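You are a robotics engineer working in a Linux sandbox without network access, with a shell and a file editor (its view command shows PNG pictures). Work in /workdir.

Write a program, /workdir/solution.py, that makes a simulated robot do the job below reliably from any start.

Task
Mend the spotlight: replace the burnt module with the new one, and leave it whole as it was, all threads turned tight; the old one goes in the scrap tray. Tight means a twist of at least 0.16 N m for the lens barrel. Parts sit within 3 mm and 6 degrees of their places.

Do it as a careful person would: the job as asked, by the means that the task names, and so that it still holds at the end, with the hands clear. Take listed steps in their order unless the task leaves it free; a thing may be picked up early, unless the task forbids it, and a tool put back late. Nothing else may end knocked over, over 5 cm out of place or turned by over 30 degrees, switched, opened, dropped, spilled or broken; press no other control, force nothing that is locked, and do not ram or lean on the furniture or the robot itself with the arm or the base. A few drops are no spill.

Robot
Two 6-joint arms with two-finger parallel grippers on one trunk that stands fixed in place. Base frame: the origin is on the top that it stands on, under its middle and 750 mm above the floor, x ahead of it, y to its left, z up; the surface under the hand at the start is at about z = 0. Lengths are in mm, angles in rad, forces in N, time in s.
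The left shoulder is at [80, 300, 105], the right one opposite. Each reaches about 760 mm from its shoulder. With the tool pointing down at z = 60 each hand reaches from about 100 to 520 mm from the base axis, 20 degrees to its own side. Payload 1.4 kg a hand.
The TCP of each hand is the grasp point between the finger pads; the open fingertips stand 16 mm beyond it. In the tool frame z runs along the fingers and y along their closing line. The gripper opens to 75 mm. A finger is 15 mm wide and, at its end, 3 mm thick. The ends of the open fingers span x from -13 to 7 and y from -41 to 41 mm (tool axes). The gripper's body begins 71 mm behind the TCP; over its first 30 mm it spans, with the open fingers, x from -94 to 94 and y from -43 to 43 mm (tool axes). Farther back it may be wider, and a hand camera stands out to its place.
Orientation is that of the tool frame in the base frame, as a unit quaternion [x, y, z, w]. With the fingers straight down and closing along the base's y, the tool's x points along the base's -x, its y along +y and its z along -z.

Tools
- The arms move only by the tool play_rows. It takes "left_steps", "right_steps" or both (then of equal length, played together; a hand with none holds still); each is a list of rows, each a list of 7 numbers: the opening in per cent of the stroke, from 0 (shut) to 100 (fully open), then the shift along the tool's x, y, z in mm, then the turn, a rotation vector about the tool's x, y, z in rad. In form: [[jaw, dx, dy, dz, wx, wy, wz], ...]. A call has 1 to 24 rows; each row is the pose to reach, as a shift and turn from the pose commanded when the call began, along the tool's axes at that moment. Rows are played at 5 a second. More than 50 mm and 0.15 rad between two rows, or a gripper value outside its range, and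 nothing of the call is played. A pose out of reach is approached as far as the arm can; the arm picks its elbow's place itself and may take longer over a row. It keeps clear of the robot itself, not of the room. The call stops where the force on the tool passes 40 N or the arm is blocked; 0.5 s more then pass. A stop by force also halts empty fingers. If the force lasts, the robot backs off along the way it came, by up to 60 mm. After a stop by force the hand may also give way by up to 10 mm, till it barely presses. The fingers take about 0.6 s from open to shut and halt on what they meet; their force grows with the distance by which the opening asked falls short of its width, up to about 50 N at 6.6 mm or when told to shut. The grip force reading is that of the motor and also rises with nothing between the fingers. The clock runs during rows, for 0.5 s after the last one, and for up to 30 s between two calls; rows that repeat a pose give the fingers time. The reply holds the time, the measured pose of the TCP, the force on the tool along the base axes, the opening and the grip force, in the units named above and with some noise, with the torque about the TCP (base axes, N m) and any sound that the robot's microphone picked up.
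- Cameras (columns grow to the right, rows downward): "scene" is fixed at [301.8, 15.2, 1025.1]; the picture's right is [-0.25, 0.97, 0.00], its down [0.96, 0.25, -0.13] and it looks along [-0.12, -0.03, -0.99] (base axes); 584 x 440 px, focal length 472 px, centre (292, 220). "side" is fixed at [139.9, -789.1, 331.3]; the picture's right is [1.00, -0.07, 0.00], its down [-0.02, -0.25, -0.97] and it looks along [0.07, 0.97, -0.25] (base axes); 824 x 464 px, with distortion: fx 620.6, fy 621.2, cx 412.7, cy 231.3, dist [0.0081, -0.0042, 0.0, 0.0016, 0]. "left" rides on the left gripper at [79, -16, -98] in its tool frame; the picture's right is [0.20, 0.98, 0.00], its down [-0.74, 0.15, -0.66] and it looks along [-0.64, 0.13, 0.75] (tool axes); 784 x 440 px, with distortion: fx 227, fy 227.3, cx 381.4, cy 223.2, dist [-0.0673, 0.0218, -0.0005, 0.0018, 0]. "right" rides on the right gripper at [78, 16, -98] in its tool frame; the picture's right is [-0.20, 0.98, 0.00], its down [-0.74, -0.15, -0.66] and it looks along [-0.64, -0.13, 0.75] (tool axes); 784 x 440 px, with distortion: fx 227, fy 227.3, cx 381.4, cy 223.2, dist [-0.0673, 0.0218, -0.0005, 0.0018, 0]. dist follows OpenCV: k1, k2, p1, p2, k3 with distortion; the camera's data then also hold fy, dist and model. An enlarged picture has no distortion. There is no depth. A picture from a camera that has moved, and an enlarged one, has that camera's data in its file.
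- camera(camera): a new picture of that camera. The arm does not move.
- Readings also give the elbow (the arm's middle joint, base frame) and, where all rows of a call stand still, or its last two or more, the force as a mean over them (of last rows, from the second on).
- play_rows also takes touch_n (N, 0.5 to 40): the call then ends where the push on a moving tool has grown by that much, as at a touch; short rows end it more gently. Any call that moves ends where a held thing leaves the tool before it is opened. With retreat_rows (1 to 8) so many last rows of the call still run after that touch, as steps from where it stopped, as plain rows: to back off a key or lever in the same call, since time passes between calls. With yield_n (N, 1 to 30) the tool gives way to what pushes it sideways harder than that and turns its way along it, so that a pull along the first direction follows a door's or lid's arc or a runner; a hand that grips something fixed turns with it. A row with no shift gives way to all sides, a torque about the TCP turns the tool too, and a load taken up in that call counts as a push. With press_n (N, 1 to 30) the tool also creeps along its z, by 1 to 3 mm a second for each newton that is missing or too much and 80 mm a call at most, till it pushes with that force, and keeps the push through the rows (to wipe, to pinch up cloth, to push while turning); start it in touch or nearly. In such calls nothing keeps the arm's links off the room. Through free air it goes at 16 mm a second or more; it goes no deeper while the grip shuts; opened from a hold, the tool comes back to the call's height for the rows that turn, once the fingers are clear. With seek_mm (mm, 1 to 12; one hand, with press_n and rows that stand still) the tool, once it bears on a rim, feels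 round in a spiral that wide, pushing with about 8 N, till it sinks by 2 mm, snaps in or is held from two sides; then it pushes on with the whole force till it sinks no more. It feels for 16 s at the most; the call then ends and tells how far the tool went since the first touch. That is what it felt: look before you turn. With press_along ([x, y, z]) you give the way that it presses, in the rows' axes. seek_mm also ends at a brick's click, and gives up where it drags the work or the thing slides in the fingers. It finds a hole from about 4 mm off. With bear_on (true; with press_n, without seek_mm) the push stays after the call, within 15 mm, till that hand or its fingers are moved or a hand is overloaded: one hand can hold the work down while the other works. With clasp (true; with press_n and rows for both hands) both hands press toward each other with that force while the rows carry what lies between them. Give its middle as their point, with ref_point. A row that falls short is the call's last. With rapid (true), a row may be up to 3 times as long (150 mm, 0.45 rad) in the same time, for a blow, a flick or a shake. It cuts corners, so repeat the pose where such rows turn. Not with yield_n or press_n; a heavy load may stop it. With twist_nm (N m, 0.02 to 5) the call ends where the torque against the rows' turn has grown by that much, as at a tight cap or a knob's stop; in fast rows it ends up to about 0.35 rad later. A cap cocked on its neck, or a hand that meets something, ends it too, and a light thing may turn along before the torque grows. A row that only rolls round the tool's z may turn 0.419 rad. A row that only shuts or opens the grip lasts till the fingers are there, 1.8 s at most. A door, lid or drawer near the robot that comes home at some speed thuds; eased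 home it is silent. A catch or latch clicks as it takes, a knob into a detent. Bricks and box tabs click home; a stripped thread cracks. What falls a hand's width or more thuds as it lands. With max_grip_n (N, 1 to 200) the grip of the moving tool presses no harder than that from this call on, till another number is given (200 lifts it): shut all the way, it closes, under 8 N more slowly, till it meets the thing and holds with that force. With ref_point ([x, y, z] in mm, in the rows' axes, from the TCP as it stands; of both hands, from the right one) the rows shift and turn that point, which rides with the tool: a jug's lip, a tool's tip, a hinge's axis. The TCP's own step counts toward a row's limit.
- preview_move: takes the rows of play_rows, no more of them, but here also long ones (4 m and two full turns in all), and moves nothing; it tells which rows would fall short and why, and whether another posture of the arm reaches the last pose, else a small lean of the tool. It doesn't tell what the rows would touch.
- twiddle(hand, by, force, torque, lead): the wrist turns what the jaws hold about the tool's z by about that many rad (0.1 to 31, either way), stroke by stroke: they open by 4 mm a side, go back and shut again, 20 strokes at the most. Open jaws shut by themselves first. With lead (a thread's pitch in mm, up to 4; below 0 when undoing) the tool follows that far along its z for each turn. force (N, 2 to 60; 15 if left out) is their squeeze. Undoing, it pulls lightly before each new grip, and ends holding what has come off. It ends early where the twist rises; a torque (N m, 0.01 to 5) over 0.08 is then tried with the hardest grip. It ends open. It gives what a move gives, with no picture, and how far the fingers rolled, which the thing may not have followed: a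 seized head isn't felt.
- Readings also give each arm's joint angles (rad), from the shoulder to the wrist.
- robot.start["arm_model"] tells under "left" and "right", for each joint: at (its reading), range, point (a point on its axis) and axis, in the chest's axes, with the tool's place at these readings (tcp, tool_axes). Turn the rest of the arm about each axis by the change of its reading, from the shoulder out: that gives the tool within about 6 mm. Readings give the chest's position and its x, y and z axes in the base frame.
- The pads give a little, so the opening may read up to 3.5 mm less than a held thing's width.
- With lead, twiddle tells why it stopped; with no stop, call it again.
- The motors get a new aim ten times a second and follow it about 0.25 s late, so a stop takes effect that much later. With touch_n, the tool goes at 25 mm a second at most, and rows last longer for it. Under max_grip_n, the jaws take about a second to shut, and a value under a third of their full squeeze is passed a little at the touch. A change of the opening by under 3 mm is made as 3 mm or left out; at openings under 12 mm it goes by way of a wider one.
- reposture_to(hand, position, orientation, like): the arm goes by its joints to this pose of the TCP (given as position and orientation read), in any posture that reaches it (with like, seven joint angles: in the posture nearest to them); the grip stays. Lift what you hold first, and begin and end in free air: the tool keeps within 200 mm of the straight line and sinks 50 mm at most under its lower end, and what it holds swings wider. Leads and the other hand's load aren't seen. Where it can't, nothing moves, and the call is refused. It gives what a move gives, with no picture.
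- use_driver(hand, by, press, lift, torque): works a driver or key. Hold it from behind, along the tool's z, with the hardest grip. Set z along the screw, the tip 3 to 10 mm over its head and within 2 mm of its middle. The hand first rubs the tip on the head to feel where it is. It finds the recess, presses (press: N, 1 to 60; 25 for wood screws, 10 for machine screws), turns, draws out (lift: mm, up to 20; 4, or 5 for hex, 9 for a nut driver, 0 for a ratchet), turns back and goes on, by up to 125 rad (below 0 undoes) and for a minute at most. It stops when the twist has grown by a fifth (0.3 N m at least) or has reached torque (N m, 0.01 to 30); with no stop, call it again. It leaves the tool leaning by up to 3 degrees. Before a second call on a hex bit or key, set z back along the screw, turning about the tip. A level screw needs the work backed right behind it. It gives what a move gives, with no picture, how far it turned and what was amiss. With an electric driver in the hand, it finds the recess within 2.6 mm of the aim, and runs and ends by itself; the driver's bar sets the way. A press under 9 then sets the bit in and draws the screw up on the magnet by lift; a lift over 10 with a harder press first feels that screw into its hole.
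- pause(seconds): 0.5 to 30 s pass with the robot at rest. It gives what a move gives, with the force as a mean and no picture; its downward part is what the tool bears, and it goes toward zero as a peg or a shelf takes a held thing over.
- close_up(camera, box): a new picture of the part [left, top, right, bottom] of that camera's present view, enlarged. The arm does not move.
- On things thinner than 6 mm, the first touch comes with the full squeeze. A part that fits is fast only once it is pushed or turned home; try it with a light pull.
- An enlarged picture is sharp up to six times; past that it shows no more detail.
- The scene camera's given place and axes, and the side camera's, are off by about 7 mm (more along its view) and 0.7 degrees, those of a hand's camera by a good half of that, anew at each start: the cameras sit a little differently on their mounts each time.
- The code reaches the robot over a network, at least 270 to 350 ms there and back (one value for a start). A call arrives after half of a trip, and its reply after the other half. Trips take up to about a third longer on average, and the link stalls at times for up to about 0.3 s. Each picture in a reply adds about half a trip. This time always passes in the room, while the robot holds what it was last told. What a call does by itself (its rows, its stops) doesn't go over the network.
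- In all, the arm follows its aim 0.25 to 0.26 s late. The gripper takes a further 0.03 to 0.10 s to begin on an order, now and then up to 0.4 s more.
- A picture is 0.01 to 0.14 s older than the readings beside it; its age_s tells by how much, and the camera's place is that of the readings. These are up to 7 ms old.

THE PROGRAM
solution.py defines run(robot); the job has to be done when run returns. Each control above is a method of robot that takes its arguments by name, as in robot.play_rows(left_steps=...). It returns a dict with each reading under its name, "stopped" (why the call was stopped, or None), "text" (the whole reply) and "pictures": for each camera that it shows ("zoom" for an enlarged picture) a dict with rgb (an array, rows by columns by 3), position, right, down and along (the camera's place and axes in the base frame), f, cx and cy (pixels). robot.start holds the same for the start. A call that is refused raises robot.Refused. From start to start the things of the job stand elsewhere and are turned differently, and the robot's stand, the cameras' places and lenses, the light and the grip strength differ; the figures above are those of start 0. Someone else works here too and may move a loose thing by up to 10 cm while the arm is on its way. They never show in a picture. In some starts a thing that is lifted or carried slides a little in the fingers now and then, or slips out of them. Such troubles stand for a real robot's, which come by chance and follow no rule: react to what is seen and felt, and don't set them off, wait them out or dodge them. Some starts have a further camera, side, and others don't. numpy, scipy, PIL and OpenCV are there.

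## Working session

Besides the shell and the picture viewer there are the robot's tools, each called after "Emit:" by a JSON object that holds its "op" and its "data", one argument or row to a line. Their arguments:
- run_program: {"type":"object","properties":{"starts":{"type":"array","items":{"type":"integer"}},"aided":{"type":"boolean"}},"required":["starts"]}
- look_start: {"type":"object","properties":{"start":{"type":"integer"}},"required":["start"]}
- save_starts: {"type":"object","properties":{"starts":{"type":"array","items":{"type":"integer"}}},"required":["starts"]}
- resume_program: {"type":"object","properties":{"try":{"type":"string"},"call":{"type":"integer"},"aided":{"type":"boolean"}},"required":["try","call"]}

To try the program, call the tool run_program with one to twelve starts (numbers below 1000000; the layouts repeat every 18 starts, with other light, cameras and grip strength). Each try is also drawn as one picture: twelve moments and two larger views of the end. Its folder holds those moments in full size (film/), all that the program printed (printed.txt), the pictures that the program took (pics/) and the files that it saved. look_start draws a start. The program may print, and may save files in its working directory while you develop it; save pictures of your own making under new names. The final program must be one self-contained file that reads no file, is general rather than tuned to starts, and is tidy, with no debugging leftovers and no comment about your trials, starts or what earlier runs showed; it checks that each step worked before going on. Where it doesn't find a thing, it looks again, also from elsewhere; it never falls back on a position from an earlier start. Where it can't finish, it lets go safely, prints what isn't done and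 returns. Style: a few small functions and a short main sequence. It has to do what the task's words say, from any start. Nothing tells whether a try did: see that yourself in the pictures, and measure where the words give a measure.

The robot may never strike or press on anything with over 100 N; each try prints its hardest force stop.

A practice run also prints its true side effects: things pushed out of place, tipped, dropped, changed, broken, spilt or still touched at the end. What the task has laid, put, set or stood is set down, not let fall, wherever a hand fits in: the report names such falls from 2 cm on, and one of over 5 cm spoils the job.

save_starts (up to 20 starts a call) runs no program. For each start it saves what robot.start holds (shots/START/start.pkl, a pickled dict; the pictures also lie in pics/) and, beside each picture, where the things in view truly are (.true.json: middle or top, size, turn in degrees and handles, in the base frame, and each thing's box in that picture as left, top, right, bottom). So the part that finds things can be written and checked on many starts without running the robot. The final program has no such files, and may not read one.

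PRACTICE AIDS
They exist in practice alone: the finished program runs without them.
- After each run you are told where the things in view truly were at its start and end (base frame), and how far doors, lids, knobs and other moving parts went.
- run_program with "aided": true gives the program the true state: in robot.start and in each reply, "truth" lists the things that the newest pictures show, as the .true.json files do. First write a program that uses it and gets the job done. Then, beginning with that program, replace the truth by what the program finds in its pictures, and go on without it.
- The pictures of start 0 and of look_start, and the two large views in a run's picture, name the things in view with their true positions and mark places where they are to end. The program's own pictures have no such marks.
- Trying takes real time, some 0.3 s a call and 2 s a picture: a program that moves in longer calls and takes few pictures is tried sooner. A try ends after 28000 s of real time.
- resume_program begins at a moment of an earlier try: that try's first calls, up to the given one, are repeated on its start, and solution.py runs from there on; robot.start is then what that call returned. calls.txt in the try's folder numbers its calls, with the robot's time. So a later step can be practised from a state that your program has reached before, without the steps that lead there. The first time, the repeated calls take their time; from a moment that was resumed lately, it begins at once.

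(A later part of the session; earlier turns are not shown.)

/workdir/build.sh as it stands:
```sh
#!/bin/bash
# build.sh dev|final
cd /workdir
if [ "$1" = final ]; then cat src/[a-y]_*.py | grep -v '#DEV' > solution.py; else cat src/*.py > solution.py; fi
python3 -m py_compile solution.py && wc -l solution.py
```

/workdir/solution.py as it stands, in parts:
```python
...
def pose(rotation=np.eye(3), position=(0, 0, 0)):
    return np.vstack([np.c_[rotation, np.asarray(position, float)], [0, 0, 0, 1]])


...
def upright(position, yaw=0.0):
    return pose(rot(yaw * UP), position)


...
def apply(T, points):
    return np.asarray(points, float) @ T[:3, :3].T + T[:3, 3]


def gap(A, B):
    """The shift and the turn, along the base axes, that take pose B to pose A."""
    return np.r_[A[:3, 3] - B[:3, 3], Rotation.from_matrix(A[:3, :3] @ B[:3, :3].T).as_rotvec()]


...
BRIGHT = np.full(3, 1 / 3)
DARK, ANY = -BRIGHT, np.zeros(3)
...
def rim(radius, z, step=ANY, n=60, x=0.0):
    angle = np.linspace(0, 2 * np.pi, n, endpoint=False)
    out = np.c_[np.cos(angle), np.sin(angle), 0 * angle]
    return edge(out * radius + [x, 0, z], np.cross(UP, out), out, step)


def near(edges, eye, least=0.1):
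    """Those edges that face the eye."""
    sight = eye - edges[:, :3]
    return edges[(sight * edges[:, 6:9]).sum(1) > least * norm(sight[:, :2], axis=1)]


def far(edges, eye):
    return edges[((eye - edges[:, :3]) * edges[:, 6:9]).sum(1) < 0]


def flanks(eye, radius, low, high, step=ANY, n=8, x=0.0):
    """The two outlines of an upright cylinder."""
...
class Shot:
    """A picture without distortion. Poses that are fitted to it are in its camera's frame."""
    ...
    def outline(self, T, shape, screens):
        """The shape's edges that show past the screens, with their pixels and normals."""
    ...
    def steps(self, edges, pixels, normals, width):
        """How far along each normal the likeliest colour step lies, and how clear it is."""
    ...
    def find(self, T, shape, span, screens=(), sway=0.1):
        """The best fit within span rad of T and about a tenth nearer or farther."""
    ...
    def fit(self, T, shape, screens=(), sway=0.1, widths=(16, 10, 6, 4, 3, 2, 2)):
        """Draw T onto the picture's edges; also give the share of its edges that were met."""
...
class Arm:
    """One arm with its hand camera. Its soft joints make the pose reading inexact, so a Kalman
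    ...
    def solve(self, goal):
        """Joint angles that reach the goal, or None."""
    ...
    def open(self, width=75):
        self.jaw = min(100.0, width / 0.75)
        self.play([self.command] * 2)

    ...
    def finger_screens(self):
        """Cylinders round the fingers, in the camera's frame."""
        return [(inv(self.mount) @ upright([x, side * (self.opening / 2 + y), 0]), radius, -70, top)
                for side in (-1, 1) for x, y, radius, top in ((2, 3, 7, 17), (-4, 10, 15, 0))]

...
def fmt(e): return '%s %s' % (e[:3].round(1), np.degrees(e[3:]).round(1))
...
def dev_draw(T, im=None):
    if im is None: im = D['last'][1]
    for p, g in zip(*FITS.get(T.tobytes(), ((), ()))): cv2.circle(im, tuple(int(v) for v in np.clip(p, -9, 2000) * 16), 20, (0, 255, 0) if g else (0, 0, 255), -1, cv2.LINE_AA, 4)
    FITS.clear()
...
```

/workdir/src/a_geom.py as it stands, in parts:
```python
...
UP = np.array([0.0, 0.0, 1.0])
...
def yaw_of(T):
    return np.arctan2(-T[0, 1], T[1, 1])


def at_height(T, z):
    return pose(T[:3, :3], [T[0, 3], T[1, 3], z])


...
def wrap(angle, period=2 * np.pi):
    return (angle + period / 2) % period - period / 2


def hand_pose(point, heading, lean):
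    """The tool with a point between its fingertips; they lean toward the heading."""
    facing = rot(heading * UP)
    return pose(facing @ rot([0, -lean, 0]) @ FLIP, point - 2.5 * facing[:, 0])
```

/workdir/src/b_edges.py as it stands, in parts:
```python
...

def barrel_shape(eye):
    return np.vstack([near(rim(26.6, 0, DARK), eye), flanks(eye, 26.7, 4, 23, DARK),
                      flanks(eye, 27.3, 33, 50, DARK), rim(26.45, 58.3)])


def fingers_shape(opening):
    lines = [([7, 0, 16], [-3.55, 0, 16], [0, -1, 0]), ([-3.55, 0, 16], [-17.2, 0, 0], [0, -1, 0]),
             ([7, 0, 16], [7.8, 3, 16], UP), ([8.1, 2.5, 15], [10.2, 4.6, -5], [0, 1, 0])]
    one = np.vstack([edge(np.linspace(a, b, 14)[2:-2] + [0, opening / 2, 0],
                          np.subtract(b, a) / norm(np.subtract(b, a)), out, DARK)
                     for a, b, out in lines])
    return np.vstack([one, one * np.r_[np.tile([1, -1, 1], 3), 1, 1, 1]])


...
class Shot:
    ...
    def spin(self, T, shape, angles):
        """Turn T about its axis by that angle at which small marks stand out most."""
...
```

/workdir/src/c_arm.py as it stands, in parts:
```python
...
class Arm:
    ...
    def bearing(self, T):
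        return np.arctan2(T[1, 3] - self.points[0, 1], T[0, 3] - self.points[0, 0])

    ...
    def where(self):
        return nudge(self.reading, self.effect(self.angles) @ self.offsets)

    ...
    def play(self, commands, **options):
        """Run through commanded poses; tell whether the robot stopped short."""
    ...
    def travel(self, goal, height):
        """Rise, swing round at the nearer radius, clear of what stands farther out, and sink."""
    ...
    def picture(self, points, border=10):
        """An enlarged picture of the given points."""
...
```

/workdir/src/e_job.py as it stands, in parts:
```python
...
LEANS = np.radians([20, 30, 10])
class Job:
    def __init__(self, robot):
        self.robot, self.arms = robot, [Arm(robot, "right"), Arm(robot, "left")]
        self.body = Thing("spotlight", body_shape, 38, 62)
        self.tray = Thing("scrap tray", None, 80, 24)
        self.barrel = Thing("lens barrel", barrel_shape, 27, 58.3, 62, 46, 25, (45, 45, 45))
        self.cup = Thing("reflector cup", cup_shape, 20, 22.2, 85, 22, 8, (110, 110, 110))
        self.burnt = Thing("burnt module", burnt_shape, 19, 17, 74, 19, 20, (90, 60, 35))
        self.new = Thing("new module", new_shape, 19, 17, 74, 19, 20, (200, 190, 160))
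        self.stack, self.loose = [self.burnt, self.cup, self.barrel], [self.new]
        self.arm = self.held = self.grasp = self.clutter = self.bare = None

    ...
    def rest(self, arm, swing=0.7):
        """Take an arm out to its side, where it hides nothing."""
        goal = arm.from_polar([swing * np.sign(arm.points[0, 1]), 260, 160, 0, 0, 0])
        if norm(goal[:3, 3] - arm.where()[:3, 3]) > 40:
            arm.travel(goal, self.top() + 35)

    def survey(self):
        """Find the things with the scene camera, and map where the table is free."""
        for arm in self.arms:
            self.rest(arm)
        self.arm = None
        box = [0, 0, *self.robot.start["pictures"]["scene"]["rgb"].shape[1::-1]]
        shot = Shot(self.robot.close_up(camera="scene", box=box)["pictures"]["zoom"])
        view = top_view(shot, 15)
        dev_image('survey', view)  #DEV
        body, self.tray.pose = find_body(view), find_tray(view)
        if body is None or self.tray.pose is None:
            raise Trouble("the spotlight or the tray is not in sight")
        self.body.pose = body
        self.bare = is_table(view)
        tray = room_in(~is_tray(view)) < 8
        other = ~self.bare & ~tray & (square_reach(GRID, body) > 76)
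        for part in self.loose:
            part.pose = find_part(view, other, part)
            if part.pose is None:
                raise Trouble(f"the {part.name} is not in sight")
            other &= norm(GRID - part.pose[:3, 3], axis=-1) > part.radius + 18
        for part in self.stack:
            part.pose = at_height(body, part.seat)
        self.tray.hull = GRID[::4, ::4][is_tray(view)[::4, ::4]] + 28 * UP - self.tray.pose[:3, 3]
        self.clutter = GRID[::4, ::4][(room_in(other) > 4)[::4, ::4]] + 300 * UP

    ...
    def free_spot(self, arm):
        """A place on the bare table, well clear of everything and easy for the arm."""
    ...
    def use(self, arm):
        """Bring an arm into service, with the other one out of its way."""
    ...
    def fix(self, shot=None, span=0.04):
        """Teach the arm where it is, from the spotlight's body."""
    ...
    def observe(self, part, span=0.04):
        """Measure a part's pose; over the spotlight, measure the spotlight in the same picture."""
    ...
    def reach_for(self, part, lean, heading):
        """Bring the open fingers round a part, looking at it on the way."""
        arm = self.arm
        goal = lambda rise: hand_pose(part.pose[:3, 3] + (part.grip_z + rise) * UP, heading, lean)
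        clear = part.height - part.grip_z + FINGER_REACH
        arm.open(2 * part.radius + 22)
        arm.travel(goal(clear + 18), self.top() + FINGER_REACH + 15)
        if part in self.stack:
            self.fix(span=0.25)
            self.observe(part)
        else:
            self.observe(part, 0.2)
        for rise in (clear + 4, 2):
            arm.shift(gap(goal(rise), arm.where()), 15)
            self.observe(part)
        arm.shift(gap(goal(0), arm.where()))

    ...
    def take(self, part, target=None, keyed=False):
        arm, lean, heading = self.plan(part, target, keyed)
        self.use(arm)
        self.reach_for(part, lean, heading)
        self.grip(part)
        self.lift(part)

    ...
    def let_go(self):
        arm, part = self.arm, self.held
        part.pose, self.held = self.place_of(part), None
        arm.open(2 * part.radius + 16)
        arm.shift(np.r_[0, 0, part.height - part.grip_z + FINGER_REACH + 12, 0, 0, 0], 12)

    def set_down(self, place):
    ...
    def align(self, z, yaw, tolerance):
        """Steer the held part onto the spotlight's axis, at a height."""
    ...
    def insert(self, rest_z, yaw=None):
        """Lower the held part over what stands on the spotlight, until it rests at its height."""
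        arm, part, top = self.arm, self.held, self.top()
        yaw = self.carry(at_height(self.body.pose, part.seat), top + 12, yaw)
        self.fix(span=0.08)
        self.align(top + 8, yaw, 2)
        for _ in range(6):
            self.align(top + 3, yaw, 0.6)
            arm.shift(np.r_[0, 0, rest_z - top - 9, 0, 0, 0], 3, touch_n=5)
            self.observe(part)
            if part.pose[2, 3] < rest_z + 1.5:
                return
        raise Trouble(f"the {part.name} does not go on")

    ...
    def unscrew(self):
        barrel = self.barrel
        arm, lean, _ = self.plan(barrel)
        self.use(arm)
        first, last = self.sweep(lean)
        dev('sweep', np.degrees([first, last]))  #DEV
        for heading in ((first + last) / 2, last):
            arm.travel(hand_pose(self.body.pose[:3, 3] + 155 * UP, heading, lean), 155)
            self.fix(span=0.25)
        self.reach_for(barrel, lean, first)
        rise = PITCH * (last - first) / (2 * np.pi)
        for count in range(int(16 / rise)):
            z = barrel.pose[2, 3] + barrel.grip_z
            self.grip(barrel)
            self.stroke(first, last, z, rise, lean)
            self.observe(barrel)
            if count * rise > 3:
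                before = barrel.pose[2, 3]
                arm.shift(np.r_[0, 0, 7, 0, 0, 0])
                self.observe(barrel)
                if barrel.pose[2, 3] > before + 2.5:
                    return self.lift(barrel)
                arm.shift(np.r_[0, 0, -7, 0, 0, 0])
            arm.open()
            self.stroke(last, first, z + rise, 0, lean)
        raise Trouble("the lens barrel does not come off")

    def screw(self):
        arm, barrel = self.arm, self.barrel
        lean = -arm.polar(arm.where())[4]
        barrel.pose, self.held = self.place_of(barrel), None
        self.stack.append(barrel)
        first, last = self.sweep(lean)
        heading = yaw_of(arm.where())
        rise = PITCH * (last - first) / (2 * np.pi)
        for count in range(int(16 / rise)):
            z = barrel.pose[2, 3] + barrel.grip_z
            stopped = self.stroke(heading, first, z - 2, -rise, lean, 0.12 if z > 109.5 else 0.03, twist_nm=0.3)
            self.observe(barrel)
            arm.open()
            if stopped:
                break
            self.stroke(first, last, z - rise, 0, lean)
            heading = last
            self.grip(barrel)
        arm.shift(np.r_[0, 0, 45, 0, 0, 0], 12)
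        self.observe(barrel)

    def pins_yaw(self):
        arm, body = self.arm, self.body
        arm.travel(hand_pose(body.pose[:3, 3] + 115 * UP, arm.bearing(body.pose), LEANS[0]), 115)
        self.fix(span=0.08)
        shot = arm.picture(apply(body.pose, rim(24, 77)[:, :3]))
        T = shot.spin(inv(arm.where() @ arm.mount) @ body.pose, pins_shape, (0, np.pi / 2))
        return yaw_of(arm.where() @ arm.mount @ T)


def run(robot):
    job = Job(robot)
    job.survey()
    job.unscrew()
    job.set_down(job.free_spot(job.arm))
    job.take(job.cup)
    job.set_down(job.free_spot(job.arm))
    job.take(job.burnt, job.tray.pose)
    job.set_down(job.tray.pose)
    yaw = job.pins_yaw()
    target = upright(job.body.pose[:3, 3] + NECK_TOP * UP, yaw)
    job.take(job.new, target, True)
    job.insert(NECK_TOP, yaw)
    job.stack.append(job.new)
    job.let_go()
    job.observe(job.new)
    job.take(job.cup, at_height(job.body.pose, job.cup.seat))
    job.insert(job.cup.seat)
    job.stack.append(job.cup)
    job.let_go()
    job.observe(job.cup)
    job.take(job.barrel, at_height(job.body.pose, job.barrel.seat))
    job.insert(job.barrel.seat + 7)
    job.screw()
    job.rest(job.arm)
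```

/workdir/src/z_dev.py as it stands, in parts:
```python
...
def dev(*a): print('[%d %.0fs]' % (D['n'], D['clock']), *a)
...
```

View /workdir/v/a.png

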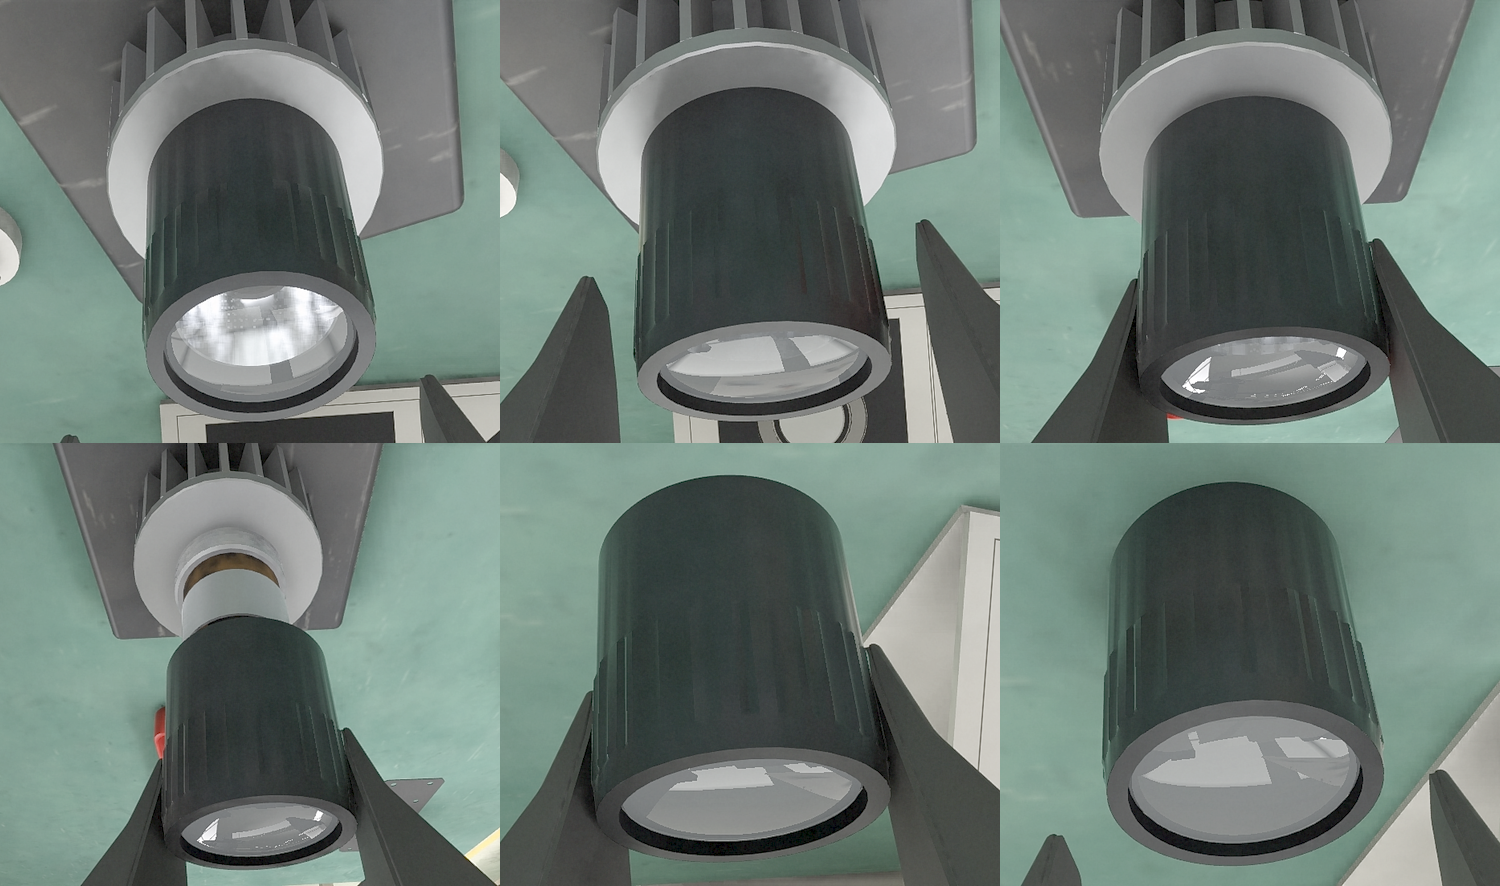

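```bash
cd /workdir; cat > tools.py <<'E'
exec(open('/workdir/solution.py').read()); import glob,sys
def refine(views,model,G,free,widths=(8,6,5,4,3,3,2,2,2)):
    for w in widths:
        A=np.eye(len(free))*5.0; b=np.zeros(len(free))
        for v in views:
            s,T,scr=v[:3]; T,sh=s.fit(T,lambda e:model(e,G),scr,widths=(w,)); v[1]=T; v[3:]=[sh]
            eye=inv(T)[:3,3]; E0=model(eye,G); E,u,n=s.outline(T,lambda e:E0,scr)
            ok=np.array([(E0==r).all(1).argmax() for r in E]); d,q=s.steps(E,u,n,w); X=apply(T,E[:,:3])
            g=np.c_[n,-(n*X[:,:2]).sum(1)/X[:,2]]*s.f/X[:,2:]@T[:3,:3]; J=np.c_[g,np.cross(E[:,:3],g)]
            K=np.array([((model(eye,{**G,k:G[k]+1e-6})[ok,:3]-E[:,:3])/1e-6*g).sum(1) for k in free]).T
            sg=max(.7,w/2); k=q/(1+(d/sg)**2)**2
            P=np.linalg.inv(J.T@(J*k[:,None])+np.eye(6)*1e-6); B=K.T@(J*k[:,None])
            A+=K.T@(K*k[:,None])-B@P@B.T; b+=K.T@(k*d)-B@P@(J.T@(k*d))
        x=np.linalg.solve(A,b); x*=min(1,1.0/abs(x).max())
        for k,dx in zip(free,x): G[k]+=float(dx)
    print({k:round(G[k],2) for k in G}); print('sd',dict(zip(free,(np.sqrt(np.diag(np.linalg.inv(A)))*.5).round(2).tolist())))
def load(run): return {e['n']:e for e in pickle.load(open(f'/workdir/runs/{run}/log.pkl','rb'))}
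def fscreens(e):
    a=Arm.__new__(Arm); a.mount=e['mount']; a.opening=e['opening']; return a.finger_screens()
def draw(s,T,shape,scr=()):
    T,sh=s.fit(T,shape,scr,widths=(2,)); im=s.rgb[:,:,::-1].copy(); dev_draw(T,im); cv2.putText(im,'%.2f'%sh,(5,430),0,.7,(0,255,255),2); return im
def sheet(ims,cols=3,k=.8,name='v/a.png'):
    ims=[cv2.resize(i,None,fx=k,fy=k,interpolation=cv2.INTER_AREA) for i in ims]; ims+=[0*ims[0]]*(-len(ims)%cols)
    cv2.imwrite('/workdir/'+name,np.vstack([np.hstack(ims[i:i+cols]) for i in range(0,len(ims),cols)]))
E
cat > s4.py <<'E'
exec(open('tools.py').read())
L=load('012_start6')
G=dict(r0=26.6,r1=26.7,r2=27.3,ro=26.45,zt=58.3,ri=22,rl=22,zl=54.5)
def model(eye,G):
    return np.vstack([near(rim(G['r0'], 0, DARK), eye), flanks(eye, G['r1'], 4, 23, DARK), flanks(eye, G['r2'], 33, 50, DARK), near(rim(G['ro'], G['zt'],BRIGHT),eye),far(rim(G['ro'], G['zt']),eye),
      near(rim(G['ri'],G['zt'],BRIGHT),eye,.4),far(rim(G['ri'],G['zt'],DARK),eye),near(rim(G['rl'],G['zl'],BRIGHT),-eye*[1,1,-1],.5)])
V=[]
for n,p in ((5,[274,-76,62]),(6,[274,-76,62]),(7,[274,-76,62]),(12,[274,-76,65.3]),(19,[274,-76,68]),(22,[273,-78,73]),(24,[271,-79,119]),(25,[404,-242,46]),(26,[403,-243,0])):
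    e=L[n]; s=Shot(e['pic']); scr=fscreens(e); T,sh=s.find(inv(e['where']@e['mount'])@upright(p),lambda x:model(x,G),.05,scr); V.append([s,T,scr]); print(n,sh)
refine(V,model,G,['r0','r2','ro','zt','ri','rl','zl'])
for (s,T,scr,sh),n in zip(V,(5,6,7,12,19,22,24,25,26)): print(sh,fmt(gap(L[n]['where']@L[n]['mount']@T,pose())))
sheet([draw(s,T,lambda x:model(x,G),scr) for s,T,scr,_ in V])
E
python3 s4.py
```

```text
5 0.7771739130434783
6 0.8087431693989071
7 0.7663043478260869
12 0.7307692307692307
19 0.7096774193548387
22 0.7278481012658228
24 0.7006369426751592
25 0.7025316455696202
26 0.6868131868131868
{'r0': 26.75, 'r1': 26.7, 'r2': 27.21, 'ro': 26.28, 'zt': 57.51, 'ri': 22.38, 'rl': 21.5, 'zl': 54.63}
sd {'r0': 0.03, 'r2': 0.02, 'ro': 0.02, 'zt': 0.05, 'ri': 0.02, 'rl': 0.08, 'zl': 0.06}
0.9891304347826086 [273.  -75.7  63.9] [ 0.  -0.1  0.3]
0.9782608695652174 [272.7 -75.3  63.7] [ 0.  -0.1  0.3]
0.9456521739130435 [273.  -75.2  63.5] [ 0.2  0.  -0.5]
0.9096774193548387 [273.8 -76.8  66.2] [-0.   0.1 -3.2]
0.9342105263157895 [274.3 -77.5  68.4] [0.2 0.1 0.3]
0.9161290322580645 [272.8 -79.   74.5] [-0.5  0.1 -0.5]
0.8451612903225807 [270.7 -80.1 120.9] [-0.8  0.3  0.1]
0.9358974358974359 [ 402.7 -242.2   48.7] [ 0.2 -0.1  0.7]
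0.9781420765027322 [ 402.4 -242.3    0.9] [-0.  -0.5 -0.2]
```

View /workdir/v/a.png

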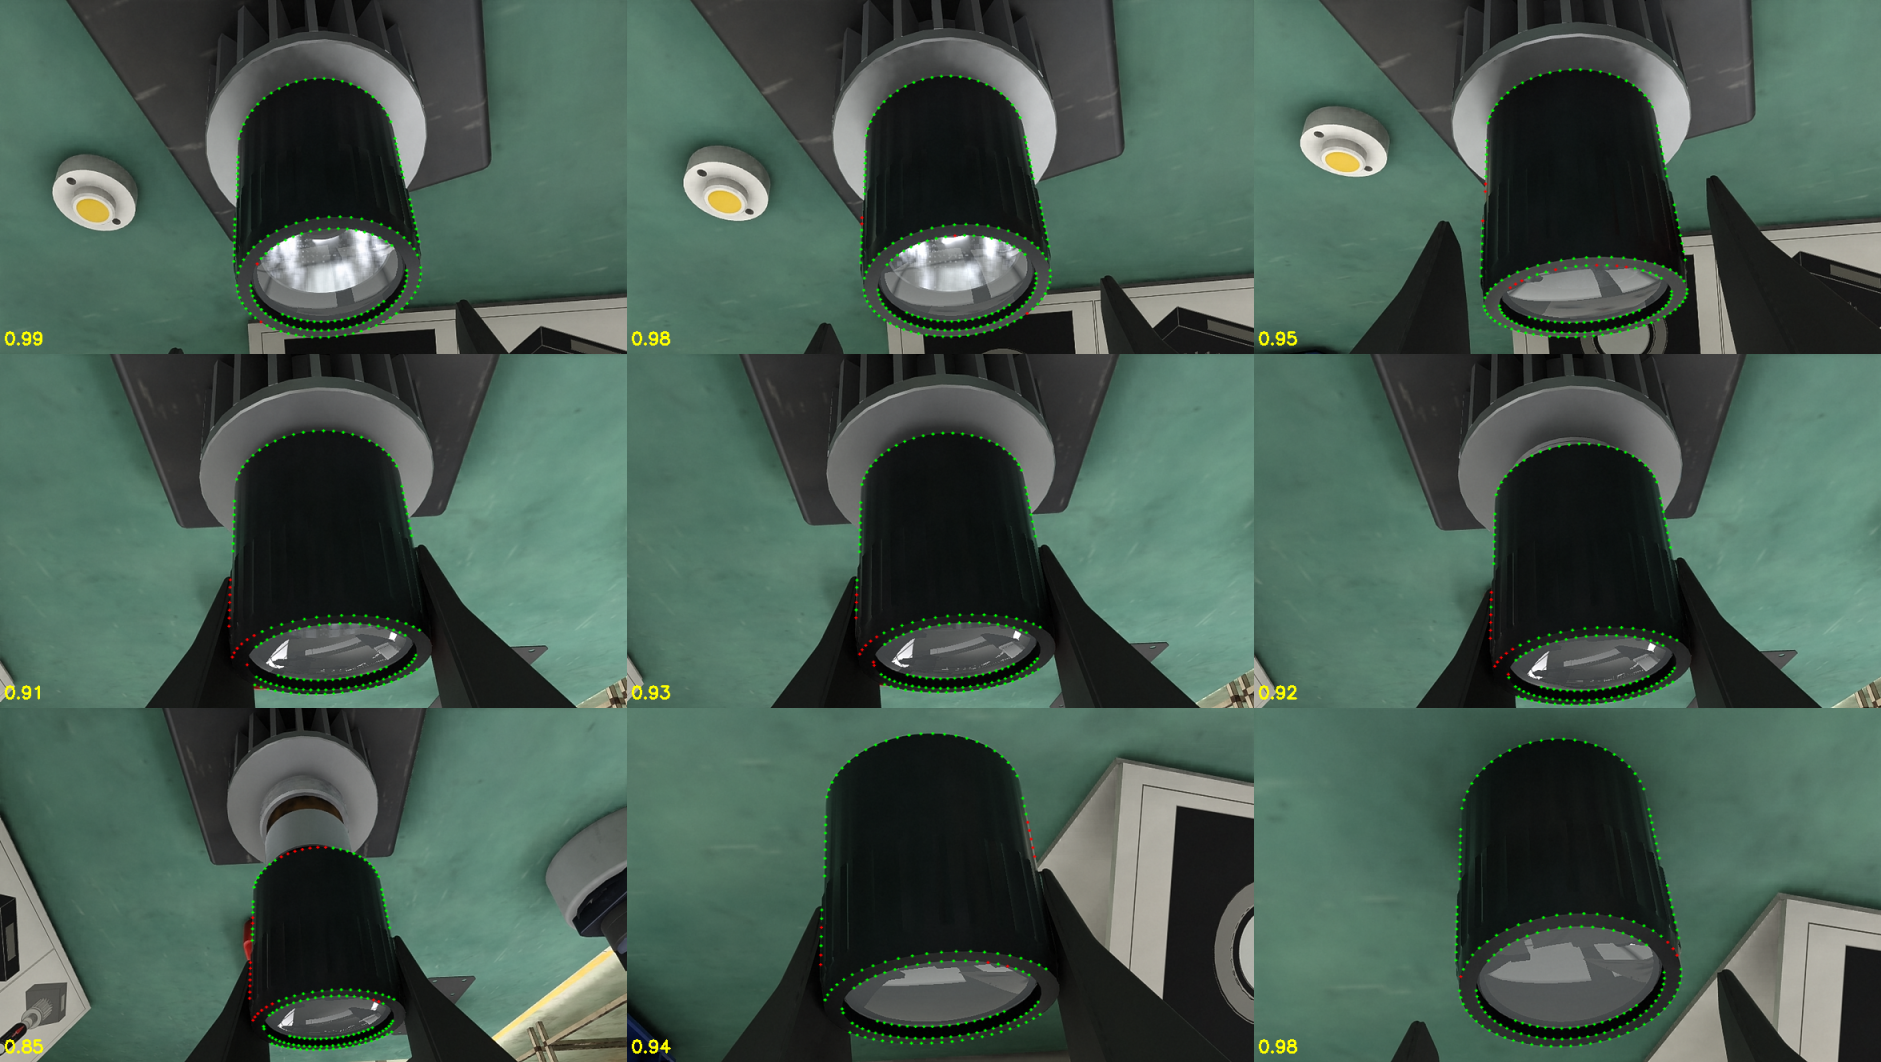

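```bash
cd /workdir; python3 - <<'E'
s=open('src/b_edges.py').read()
a=s.index('def barrel_shape'); b=s.index('def fingers_shape')
s=s[:a]+'''def barrel_shape(eye):
    wall = [near(rim(27, 0, DARK), eye), flanks(eye, 27, 4, 23, DARK), flanks(eye, 27.5, 33, 50, DARK)]
    lip = [near(rim(26.55, 58.1, BRIGHT), eye), far(rim(26.55, 58.1), eye),
           near(rim(22.6, 58.1, BRIGHT), eye, 0.4), far(rim(22.6, 58.1, DARK), eye)]
    return np.vstack(wall + lip + [near(rim(21.7, 55.2, BRIGHT), -eye, 0.5)])


'''+s[b:]
open('src/b_edges.py','w').write(s)

s=open('src/e_job.py').read()
a=s.index('def run(robot):')
s=s[:a]+'''    # ------------------------------------------------------------ the steps

    def put_aside(self, part):
        if part is self.barrel and part in self.stack:
            self.unscrew()
        elif part in self.stack:
            self.take(part)
        if self.held:
            self.set_down(self.free_spot(self.arm))

    def scrap(self, part):
        if not self.held:
            self.take(part, self.tray.pose)
        self.set_down(self.tray.pose)

    def put_on(self, part):
        keyed = part is self.new
        if not self.held and part not in self.stack:
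            if keyed:
                self.find_pins()
            self.take(part, at_height(self.body.pose, part.seat), keyed)
        if part is self.barrel:
            if self.held:
                self.insert(part.seat + 7)
            return self.screw()
        if self.held:
            self.insert(part.seat, yaw_of(self.body.pose) if keyed else None)
            self.stack.append(part)
            self.let_go()
        self.observe(part)

    def recover(self):
        arm = self.arm
        if arm and not self.held:
            arm.open()
        self.survey()

    def attempt(self, step, part):
        for tries_left in (3, 2, 1, 0):
            try:
                return step(part)
            except Trouble as trouble:
                dev('TROUBLE', trouble)  #DEV
                if not tries_left:
                    raise
                self.recover()


def run(robot):
    job = Job(robot)
    job.survey()
    for step, part in [(job.put_aside, job.barrel), (job.put_aside, job.cup), (job.scrap, job.burnt),
                       (job.put_on, job.new), (job.put_on, job.cup), (job.put_on, job.barrel)]:
        dev('STEP', step.__name__, part.name)  #DEV
        job.attempt(step, part)
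    job.rest(job.arm)
'''
a=s.index('    def pins_yaw'); b=s.index('    # ------------------------------------------------------------ the steps')
s=s[:a]+'''    def find_pins(self):
        """Turn the frame of the square body so that its x axis runs through the pins."""
        body = self.body
        self.use(self.arm or min(self.arms, key=lambda arm: norm(body.pose[:3, 3] - arm.points[0])))
        arm = self.arm
        arm.travel(hand_pose(body.pose[:3, 3] + 115 * UP, arm.bearing(body.pose), LEANS[0]), 115)
        self.fix(span=0.25)
        shot, camera = arm.picture(apply(body.pose, rim(24, 77)[:, :3])), arm.where() @ arm.mount
        body.pose = camera @ shot.spin(inv(camera) @ body.pose, pins_shape, (0, np.pi / 2))

'''+s[b:]
s=s.replace('''        self.body.pose = body
''','''        if self.body.pose is not None:
            turn = wrap(yaw_of(body) - yaw_of(self.body.pose), np.pi / 2)
            still = abs(turn) < 0.1 and norm(body[:2, 3] - self.body.pose[:2, 3]) < 6
            body = self.body.pose if still else upright(body[:3, 3], yaw_of(self.body.pose) + turn)
        self.body.pose = body
''')
s=s.replace("        self.arm = None\n        box","        box")
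s=s.replace('27, 58.3, 62, 46, 25','27, 58.1, 62, 46, 25').replace('74, 19, 20,','74, 19.5, 20,')
s=s.replace("self.align(top + 3, yaw, 0.6)","self.align(top + 3, yaw, 0.7)")
s=s.replace("        self.fix(span=0.08)\n        self.align","        self.fix(span=0.25)\n        self.align")
s=s.replace('''            if stopped:
                break
''','''            if stopped:
                break
''').replace('''            self.observe(barrel)
            arm.open()
            if stopped''','''            self.observe(barrel)
            arm.play([arm.command] * 3)  #DEV
            arm.open()
            if stopped''')
open('src/e_job.py','w').write(s)
E
./build.sh dev
```

```text
1015 solution.py
```

Emit:
{"op": "run_program", "data": {
  "starts": [6],
  "aided": true
}}

```text
start 6: the program ran to its end; ended at 571 s after 297 calls; force stops 0; side effects: none; picture: runs/013_start6/film.png
truly, at the start (base frame, mm): spotlight body middle [264.0, -79.0, 41.0], turned -87.0 degrees; new module middle [294.0, -197.0, 9.0], turned -170.0 degrees; reflector cup middle [264.0, -79.0, 96.0], turned -87.0 degrees; lens barrel middle [264.0, -79.0, 91.0], turned -87.0 degrees; burnt module middle [264.0, -79.0, 83.0], turned -87.0 degrees; scrap top [255.0, 140.0, 4.0], turned -87.0 degrees; scrap tray middle [255.0, 140.0, 14.0], turned -87.0 degrees; leaflet middle [565.0, 14.0, 133.0], turned -104.0 degrees; blue tote middle [625.0, -550.0, 50.0], turned -91.0 degrees
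truly, at the end (base frame, mm): spotlight body middle [264.0, -79.0, 41.0], turned -87.0 degrees; new module middle [264.0, -79.0, 83.0], turned 93.0 degrees; reflector cup middle [263.0, -79.0, 96.0], turned -86.0 degrees; lens barrel middle [264.0, -79.0, 91.0], turned -126.0 degrees; burnt module middle [247.0, 138.0, 13.0], turned -67.0 degrees; scrap top [255.0, 140.0, 4.0], turned -87.0 degrees; scrap tray middle [255.0, 140.0, 14.0], turned -87.0 degrees; blue tote middle [625.0, -550.0, 50.0], turned -91.0 degrees
.2] [0.3 0.2 0.2] F [-0.6, -0.2, 0.4] Mz 0.03 open 53.5
[99 528s]    play r 24 {'twist_nm': 0.3} p [273.6 -77.8 108.3] lag [-1.  -0.3 -1.9] [-0.  -0.2 -0.7] F [-0.2, 0.6, 1.5] Mz 0.04 open 53.4
[99 534s]    play r 24 {'twist_nm': 0.3} p [272.7 -77.1 107.8] lag [-1.1  0.4 -1.5] [-0.4  0.3 -1. ] F [-2.1, -1.1, 1.3] Mz 0.07 open 53.4
[99 539s]    play r 18 {'twist_nm': 0.3} p [272.7 -75.9 107.9] lag [-1.3  0.4 -1.7] [-0.2  0.3 -0.8] F [-1.4, -1.1, 0.8] Mz 0.03 open 53.4
[100 539s] fix 0.96 [ 0.1  0.1 -0.3] [ 0.  -0.1  0. ]
[100 539s] see lens barrel 0.91 [-0.1 -0.1 -0.6] [-0.1  0.1  0. ] at [ 0.  -0.1 62.4] [  -0.1    0.  -144.6] TRUE [264.0, -79.0] yaw -81.0 tilt 0 z 62.0
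[100 541s]    play r 3  p [272.8 -75.9 107.6] lag [-1.3  0.4 -1.7] [-0.2  0.3 -0.8] F [-0.6, -0.1, -0.7] Mz 0.04 open 53.3
[100 542s]    play r 2  p [272.3 -75.9 106.3] lag [-0.8  0.5 -0.4] [-0.1  0.1 -0.3] F [0.5, -0.7, -0.9] Mz -0.02 open 75.0
[100 547s]    play r 18  p [274.5 -79.  107.7] lag [-0.1  0.6  0.3] [0.1 0.4 0.2] F [0.0, 0.1, -0.6] Mz -0.02 open 75.0
[100 549s]    play r 2 {'max_grip_n': 25} p [275.6 -78.3 108.2] lag [-1.2 -0.1 -0.2] [0.2 0.4 0.1] F [-0.6, -0.1, -0.7] Mz 0.04 open 53.6
[100 557s]    play r 24 {'twist_nm': 0.3} p [274.2 -77.4 107.7] lag [-1.5 -0.5 -1.9] [-0.2 -0.1 -2. ] F [0.6, -0.6, 2.0] Mz 0.3 open 53.6
[100 559s]    play r 24 {'twist_nm': 0.3} p [274.1 -77.5 107.6] lag [-0.7  2.1 -2.1] [ -0.7   0.1 -36.1] F [-0.1, 0.4, 0.2] Mz -0.14 open 53.8 stopped in row 7 (right hand): the torque grew by the amount asked; the commanded pose is now the measured one
[101 559s] fix 0.97 [-0.4  1.2  0.2] [-0.1 -0.2 -0.2]
[101 559s] see lens barrel 0.84 [ 0.1  0.2 -0.3] [ 0.  -0.1  0. ] at [ 0.1  0.1 62.1] [   0.1    0.  -144.6] TRUE [264.0, -79.0] yaw -126.0 tilt 0 z 62.0
[101 561s]    play r 3  p [273.8 -76.3 107.8] lag [-0.1  0.   0. ] [ 0.  -0.1  0.1] F [0.5, 0.8, 0.0] Mz -0.03 open 53.8
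[101 562s]    play r 2  p [273.9 -76.4 107.8] lag [-0.2  0.1  0. ] [-0.1  0.1  0. ] F [-0.6, -0.2, -0.2] Mz 0.0 open 74.6
[101 564s]    play r 5  p [274.1 -76.8 150.2] lag [-0.5  0.4  2.6] [-0.1  0.1  0. ] F [1.0, -0.5, -0.6] Mz 0.0 open 74.6
[102 564s] fix 0.94 [-0.2  0.6 -0.1] [-0.1  0.  -0. ]
[102 564s] see lens barrel 0.99 [ 0.1  0.  -0.2] [ 0. -0. -0.] at [ 0.2  0.2 61.9] [   0.1    0.  -144.6] TRUE [264.0, -79.0] yaw -126.0 tilt 0 z 62.0
[102 571s]    play r 24  p [ 261.  -465.8  159.1] lag [-2.1 -1.8  0.8] [-0.2  0.5 -0.8] F [-0.1, 1.0, 1.0] Mz 0.01 open 74.6
real 875.1244595050812
```

```bash
cd /workdir/runs/013_start6; cut -c1-190 printed.txt | sed 's/stopped in row.*/STOP/' | sed -n '/STEP put_on reflector/,$p' | grep -v ' fix ' | grep -v "play r [23]  p\|play r 18  p\|max_grip" | head -120
```

```text
[65 317s] STEP put_on reflector cup
[65 317s] plan reflector cup [(0.74, 'right', 20, -5), (0.72, 'right', 20, -20), (0.72, 'right', 20, 10)]
[65 325s]    play r 24  p [ 311.2 -323.7   60.2] lag [-2.5  0.3 -3.5] [0.3 0.5 0. ] F [1.1, -0.2, 0.9] Mz -0.01 open 62.2
[66 325s] see reflector cup 1.00 [-0.7 -0.6 -0.9] [-0.1  0.2 -0. ]  TRUE [307.0, -327.0] yaw -138.0 tilt 0 z 0.0
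[67 328s] see reflector cup 0.98 [ 0.3 -0.3  0.3] [ 0.  -0.1 -0. ]  TRUE [307.0, -327.0] yaw -138.0 tilt 0 z 0.0
[68 330s] see reflector cup 0.98 [-0.   0.4  0. ] [-0.  0. -0.]  TRUE [307.0, -327.0] yaw -138.0 tilt 0 z 0.0
[69 334s] see reflector cup 1.00 [-0.1 -0.1  0.4] [-0.1  0.   0. ]  TRUE [307.0, -327.0] yaw -138.0 tilt 0 z 0.0
[69 337s]    play r 5  p [ 305.2 -323.1   41. ] lag [ 1.7 -0.7  5.7] [-0.3 -0.7 -0. ] F [-0.2, -0.6, 0.5] Mz 0.01 open 38.6
[70 337s] see reflector cup 1.00 [-0.   0.1  0. ] [ 0. -0. -0.]  TRUE [305.0, -326.0] yaw -138.0 tilt 1 z 23.0
[70 341s]    play r 17  p [269.1 -82.  122.9] lag [ 2.1  3.3 -1.1] [-0.2 -0.2 -0.3] F [0.0, -0.1, -0.2] Mz -0.01 open 38.6
[72 341s] see reflector cup 0.93 [-0.  -0.1  0.1] [ 0.1 -0.2 -0. ] at [ -2.2  -2.7 104.4] [  0.6   0.1 -90.4] TRUE [262.0, -81.0] yaw -87.0 tilt 0 z 104.0
[72 341s]    miss [ 2.2  2.7 -5.4] [-0.4  0.3 -0. ]
[73 344s] see reflector cup 0.97 [ 0.   0.1 -0. ] [0. 0. 0.] at [ 1.7  0.6 98.1] [  0.2  -0.  -90.5] TRUE [266.0, -78.0] yaw -87.0 tilt 0 z 98.0
[73 344s]    miss [-1.7 -0.6  0.9] [-0.1  0.1  0.1]
[74 344s] see reflector cup 0.95 [-0. -0. -0.] [0. 0. 0.] at [ 1.7  0.7 98.1] [  0.2   0.  -90.5] TRUE [266.0, -78.0] yaw -87.0 tilt 0 z 98.0
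[74 344s]    miss [-1.7 -0.7 -4.1] [-0.1  0.1  0.1]
[75 346s] see reflector cup 0.95 [0. 0. 0.] [ 0. -0.  0.] at [ 2.7  1.8 97.3] [  0.6   0.  -90.5] TRUE [267.0, -77.0] yaw -87.0 tilt 0 z 97.0
[75 346s]    miss [-2.7 -1.8 -3.3] [-0.4  0.4  0.1]
[76 348s] see reflector cup 0.98 [-0.1 -0.1  0. ] [-0.1  0.   0. ] at [-0.2  0.1 92.6] [ -0.3  -0.1 -90.3] TRUE [264.0, -78.0] yaw -86.0 tilt 1 z 92.0
[76 348s]    miss [ 0.2 -0.1  1.4] [ 0.2 -0.1 -0.1]
[76 351s]    play r 7 {'touch_n': 5} p [271.  -78.9 103.9] lag [-0.6  0.9 -9.5] [-0.5  0.4 -0.4] F [-1.1, 0.9, 1.1] Mz -0.03 open 38.6 STOP
[77 351s] see reflector cup 1.00 [0.1 0.1 0. ] [ 0.4 -0.2  0. ] at [-0.6 -0.2 85.1] [  0.3   0.1 -90.3] TRUE [264.0, -79.0] yaw -86.0 tilt 0 z 85.0
[77 355s]    play r 4  p [269.7 -79.8 128.1] lag [1.2 0.8 5.8] [ 0.5 -0.4 -0.2] F [-0.7, 0.2, -0.4] Mz 0.05 open 55.6
[78 355s] see reflector cup 0.98 [ 0.1  0.1 -0.1] [-0.1 -0.1  0. ] at [-0.5 -0.1 85. ] [  0.3  -0.  -90.3] TRUE [264.0, -79.0] yaw -86.0 tilt 0 z 85.0
[78 355s] STEP put_on lens barrel
[78 355s] plan lens barrel [(0.65, 'right', 20, 10), (0.63, 'right', 20, -5), (0.63, 'right', 20, 25)]
[78 361s]    play r 14  p [ 399.9 -243.3   97.3] lag [ 0.8  0.8 -4.9] [0.3 0.7 0.4] F [0.2, -0.2, -0.4] Mz 0.03 open 74.6
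[79 361s] see lens barrel 0.99 [-0.3 -1.8 -0.8] [-0.1  0.3 -0. ]  TRUE [396.0, -244.0] yaw -162.0 tilt 0 z 0.0
[80 363s] see lens barrel 0.97 [-0.   0.2  0.2] [ 0.  0. -0.]  TRUE [396.0, -244.0] yaw -162.0 tilt 0 z 0.0
[80 366s]    play r 4  p [ 401.3 -244.    46.5] lag [ 0.7 -0.6 -5.7] [0.8 0.3 0.4] F [-0.7, 0.6, -0.2] Mz -0.03 open 74.6
[81 366s] see lens barrel 0.98 [ 0.   0.4 -0. ] [ 0. -0. -0.]  TRUE [396.0, -244.0] yaw -162.0 tilt 0 z 0.0
[82 370s] see lens barrel 0.95 [ 0.1 -0.3  0.2] [-0.1 -0.1  0.7]  TRUE [396.0, -244.0] yaw -162.0 tilt 0 z 0.0
[82 372s]    play r 5  p [ 395.8 -244.4   63.3] lag [5.  0.6 7.3] [ 0.2 -1.6  0. ] F [0.6, -0.2, -1.2] Mz -0.01 open 53.8
[83 372s] see lens barrel 0.96 [-0. -0.  0.] [-0.  -0.  -1.2]  TRUE [391.0, -245.0] yaw -162.0 tilt 2 z 19.0
[83 376s]    play r 14  p [270.9 -77.4 162.4] lag [ 1.4 -0.   0.9] [ 0.9 -0.9  0.1] F [1.8, 0.7, -0.1] Mz -0.01 open 53.8
[85 376s] see lens barrel 0.85 [ 0.   0.1 -0.1] [-0.  0.  0.] at [ -2.4   0.2 117.5] [  -1.5   -0.5 -144.5] TRUE [262.0, -78.0] yaw -126.0 tilt 1 z 117.0
[85 376s]    miss [ 2.4 -0.2 -2.3] [ 0.7 -0.9 -0. ]
[86 379s] see lens barrel 0.87 [-0. -0.  0.] [0. 0. 0.] at [ -1.3   1.1 114.5] [  -0.3    0.1 -144.5] TRUE [263.0, -78.0] yaw -126.0 tilt 0 z 115.0
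[86 379s]    miss [ 1.3 -1.1  0.7] [ 0.  -0.3 -0.1]
[87 379s] see lens barrel 0.85 [ 0. -0. -0.] [-0. -0.  0.] at [ -1.4   1.1 114.5] [  -0.3    0.1 -144.5] TRUE [263.0, -78.0] yaw -126.0 tilt 0 z 115.0
[87 379s]    miss [ 1.4 -1.1 -4.3] [ 0.  -0.3 -0.1]
[88 382s] see lens barrel 0.87 [-0.  0.  0.] [ 0. -0.  0.] at [ -0.9   0.3 109.7] [   0.4    0.1 -144.6] TRUE [263.0, -79.0] yaw -126.0 tilt 0 z 110.0
[88 382s]    miss [ 0.9 -0.3  0.5] [-0.1  0.3  0.1]
[89 383s] see lens barrel 0.87 [ 0.  0. -0.] [-0.  0. -0.] at [ -0.7   0.  109.8] [   0.3    0.2 -144.6] TRUE [263.0, -79.0] yaw -126.0 tilt 0 z 110.0
[89 383s]    miss [ 0.7 -0.   0.4] [-0.2  0.2  0. ]
[89 388s]    play r 17 {'touch_n': 5} p [271.8 -76.9 112.3] lag [ 3.2 -1.4 -2.2] [ 0.3 -0.8  0.2] F [-0.1, -0.1, 0.6] Mz -0.03 open 53.8 STOP
[90 388s] see lens barrel 0.90 [-0.1 -0.2  0. ] [-0.3  0.1 -0. ] at [ 0.1  0.1 68.2] [   0.     0.  -144.5] TRUE [264.0, -79.0] yaw -126.0 tilt 0 z 68.0
[90 392s]    play r 10 {'twist_nm': 0.3} p [271.1 -74.4 112.9] lag [ 0.3 -1.  -1.6] [-0.6  0.1 -0.5] F [-1.4, 0.3, -1.2] Mz 0.04 open 53.8
[91 392s] see lens barrel 0.96 [ 0.  -0.1 -0.3] [-0. -0. -0.] at [ 0.1 -0.  67.9] [   0.     0.  -144.6] TRUE [264.0, -79.0] yaw -180.0 tilt 0 z 68.0
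[91 407s]    play r 18 {'twist_nm': 0.3} p [273.6 -76.  112.5] lag [-2.2  0.5 -1.5] [-0.5  0.8 -0.6] F [0.0, 0.0, -0.6] Mz 0.01 open 53.3
[92 407s] see lens barrel 0.92 [-0.   0.  -0.6] [ 0. -0.  0.] at [ 0.1 -0.  67.3] [   0.1    0.1 -144.6] TRUE [264.0, -79.0] yaw 72.0 tilt 0 z 67.0
[92 422s]    play r 18 {'twist_nm': 0.3} p [273.6 -76.1 111.8] lag [-2.2  0.6 -1.3] [-0.1  0.7 -1.1] F [-0.1, 0.4, 0.3] Mz 0.03 open 53.2
[93 422s] see lens barrel 0.91 [-0.  -0.  -0.6] [-0.  0. -0.] at [ 0.1 -0.  66.7] [   0.     0.  -144.6] TRUE [264.0, -79.0] yaw -37.0 tilt 0 z 67.0
[93 437s]    play r 18 {'twist_nm': 0.3} p [273.3 -75.8 110.8] lag [-1.9  0.3 -0.9] [-0.2  0.7 -1. ] F [0.4, 0.2, -0.2] Mz 0.05 open 53.5
[94 437s] see lens barrel 0.89 [-0.   0.1 -0.6] [ 0.1 -0.  -0. ] at [ 0.1  0.  66.1] [   0.1    0.1 -144.6] TRUE [264.0, -79.0] yaw -147.0 tilt 0 z 66.0
[94 452s]    play r 18 {'twist_nm': 0.3} p [272.9 -76.3 110.7] lag [-1.6  0.8 -1.4] [-0.   0.3 -0.7] F [-0.9, -0.6, -0.1] Mz 0.02 open 53.8
[95 452s] see lens barrel 0.89 [-0.  -0.1 -0.6] [-0.1  0.1  0. ] at [ 0.  -0.1 65.5] [  -0.1    0.  -144.6] TRUE [264.0, -79.0] yaw 104.0 tilt 0 z 65.0
[95 467s]    play r 18 {'twist_nm': 0.3} p [273.3 -75.7 109.9] lag [-1.9  0.2 -1.2] [-0.3  0.5 -1. ] F [-0.2, 0.4, -0.1] Mz 0.05 open 53.9
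[96 467s] see lens barrel 0.88 [ 0.   0.  -0.6] [ 0.1 -0.  -0. ] at [ 0.  -0.  64.8] [   0.     0.1 -144.6] TRUE [264.0, -79.0] yaw -5.0 tilt 0 z 65.0
[96 482s]    play r 18 {'twist_nm': 0.3} p [272.3 -76.1 109.6] lag [-0.9  0.6 -1.5] [-0.5  0.3 -1. ] F [-0.7, 1.0, 0.4] Mz 0.02 open 53.8
[97 482s] see lens barrel 0.91 [ 0.   0.  -0.6] [-0. -0.  0.] at [ 0.1 -0.  64.3] [   0.     0.  -144.6] TRUE [264.0, -79.0] yaw -113.0 tilt 0 z 64.0
[97 496s]    play r 18 {'twist_nm': 0.3} p [272.9 -75.7 108.5] lag [-1.5  0.2 -1. ] [-0.4  0.2 -0.6] F [0.5, 0.7, 0.3] Mz 0.01 open 53.4
[98 496s] see lens barrel 0.91 [-0.  -0.  -0.6] [ 0.  0. -0.] at [ 0.1 -0.  63.6] [   0.     0.  -144.6] TRUE [264.0, -79.0] yaw 138.0 tilt 0 z 64.0
[98 512s]    play r 18 {'twist_nm': 0.3} p [272.9 -75.8 107.7] lag [-1.6  0.3 -0.9] [-0.3  0.5 -0.8] F [0.1, -0.2, -0.6] Mz 0.01 open 53.0
[99 512s] see lens barrel 0.91 [ 0.1  0.  -0.6] [ 0.  -0.1 -0. ] at [ 0.1  0.  63. ] [   0.1    0.1 -144.6] TRUE [264.0, -79.0] yaw 29.0 tilt 0 z 63.0
[99 528s]    play r 24 {'twist_nm': 0.3} p [273.6 -77.8 108.3] lag [-1.  -0.3 -1.9] [-0.  -0.2 -0.7] F [-0.2, 0.6, 1.5] Mz 0.04 open 53.4
[99 534s]    play r 24 {'twist_nm': 0.3} p [272.7 -77.1 107.8] lag [-1.1  0.4 -1.5] [-0.4  0.3 -1. ] F [-2.1, -1.1, 1.3] Mz 0.07 open 53.4
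[99 539s]    play r 18 {'twist_nm': 0.3} p [272.7 -75.9 107.9] lag [-1.3  0.4 -1.7] [-0.2  0.3 -0.8] F [-1.4, -1.1, 0.8] Mz 0.03 open 53.4
[100 539s] see lens barrel 0.91 [-0.1 -0.1 -0.6] [-0.1  0.1  0. ] at [ 0.  -0.1 62.4] [  -0.1    0.  -144.6] TRUE [264.0, -79.0] yaw -81.0 tilt 0 z 62.0
[100 557s]    play r 24 {'twist_nm': 0.3} p [274.2 -77.4 107.7] lag [-1.5 -0.5 -1.9] [-0.2 -0.1 -2. ] F [0.6, -0.6, 2.0] Mz 0.3 open 53.6
[100 559s]    play r 24 {'twist_nm': 0.3} p [274.1 -77.5 107.6] lag [-0.7  2.1 -2.1] [ -0.7   0.1 -36.1] F [-0.1, 0.4, 0.2] Mz -0.14 open 53.8 STOP
[101 559s] see lens barrel 0.84 [ 0.1  0.2 -0.3] [ 0.  -0.1  0. ] at [ 0.1  0.1 62.1] [   0.1    0.  -144.6] TRUE [264.0, -79.0] yaw -126.0 tilt 0 z 62.0
[101 564s]    play r 5  p [274.1 -76.8 150.2] lag [-0.5  0.4  2.6] [-0.1  0.1  0. ] F [1.0, -0.5, -0.6] Mz 0.0 open 74.6
[102 564s] see lens barrel 0.99 [ 0.1  0.  -0.2] [ 0. -0. -0.] at [ 0.2  0.2 61.9] [   0.1    0.  -144.6] TRUE [264.0, -79.0] yaw -126.0 tilt 0 z 62.0
[102 571s]    play r 24  p [ 261.  -465.8  159.1] lag [-2.1 -1.8  0.8] [-0.2  0.5 -0.8] F [-0.1, 1.0, 1.0] Mz 0.01 open 74.6
real 875.1244595050812
```

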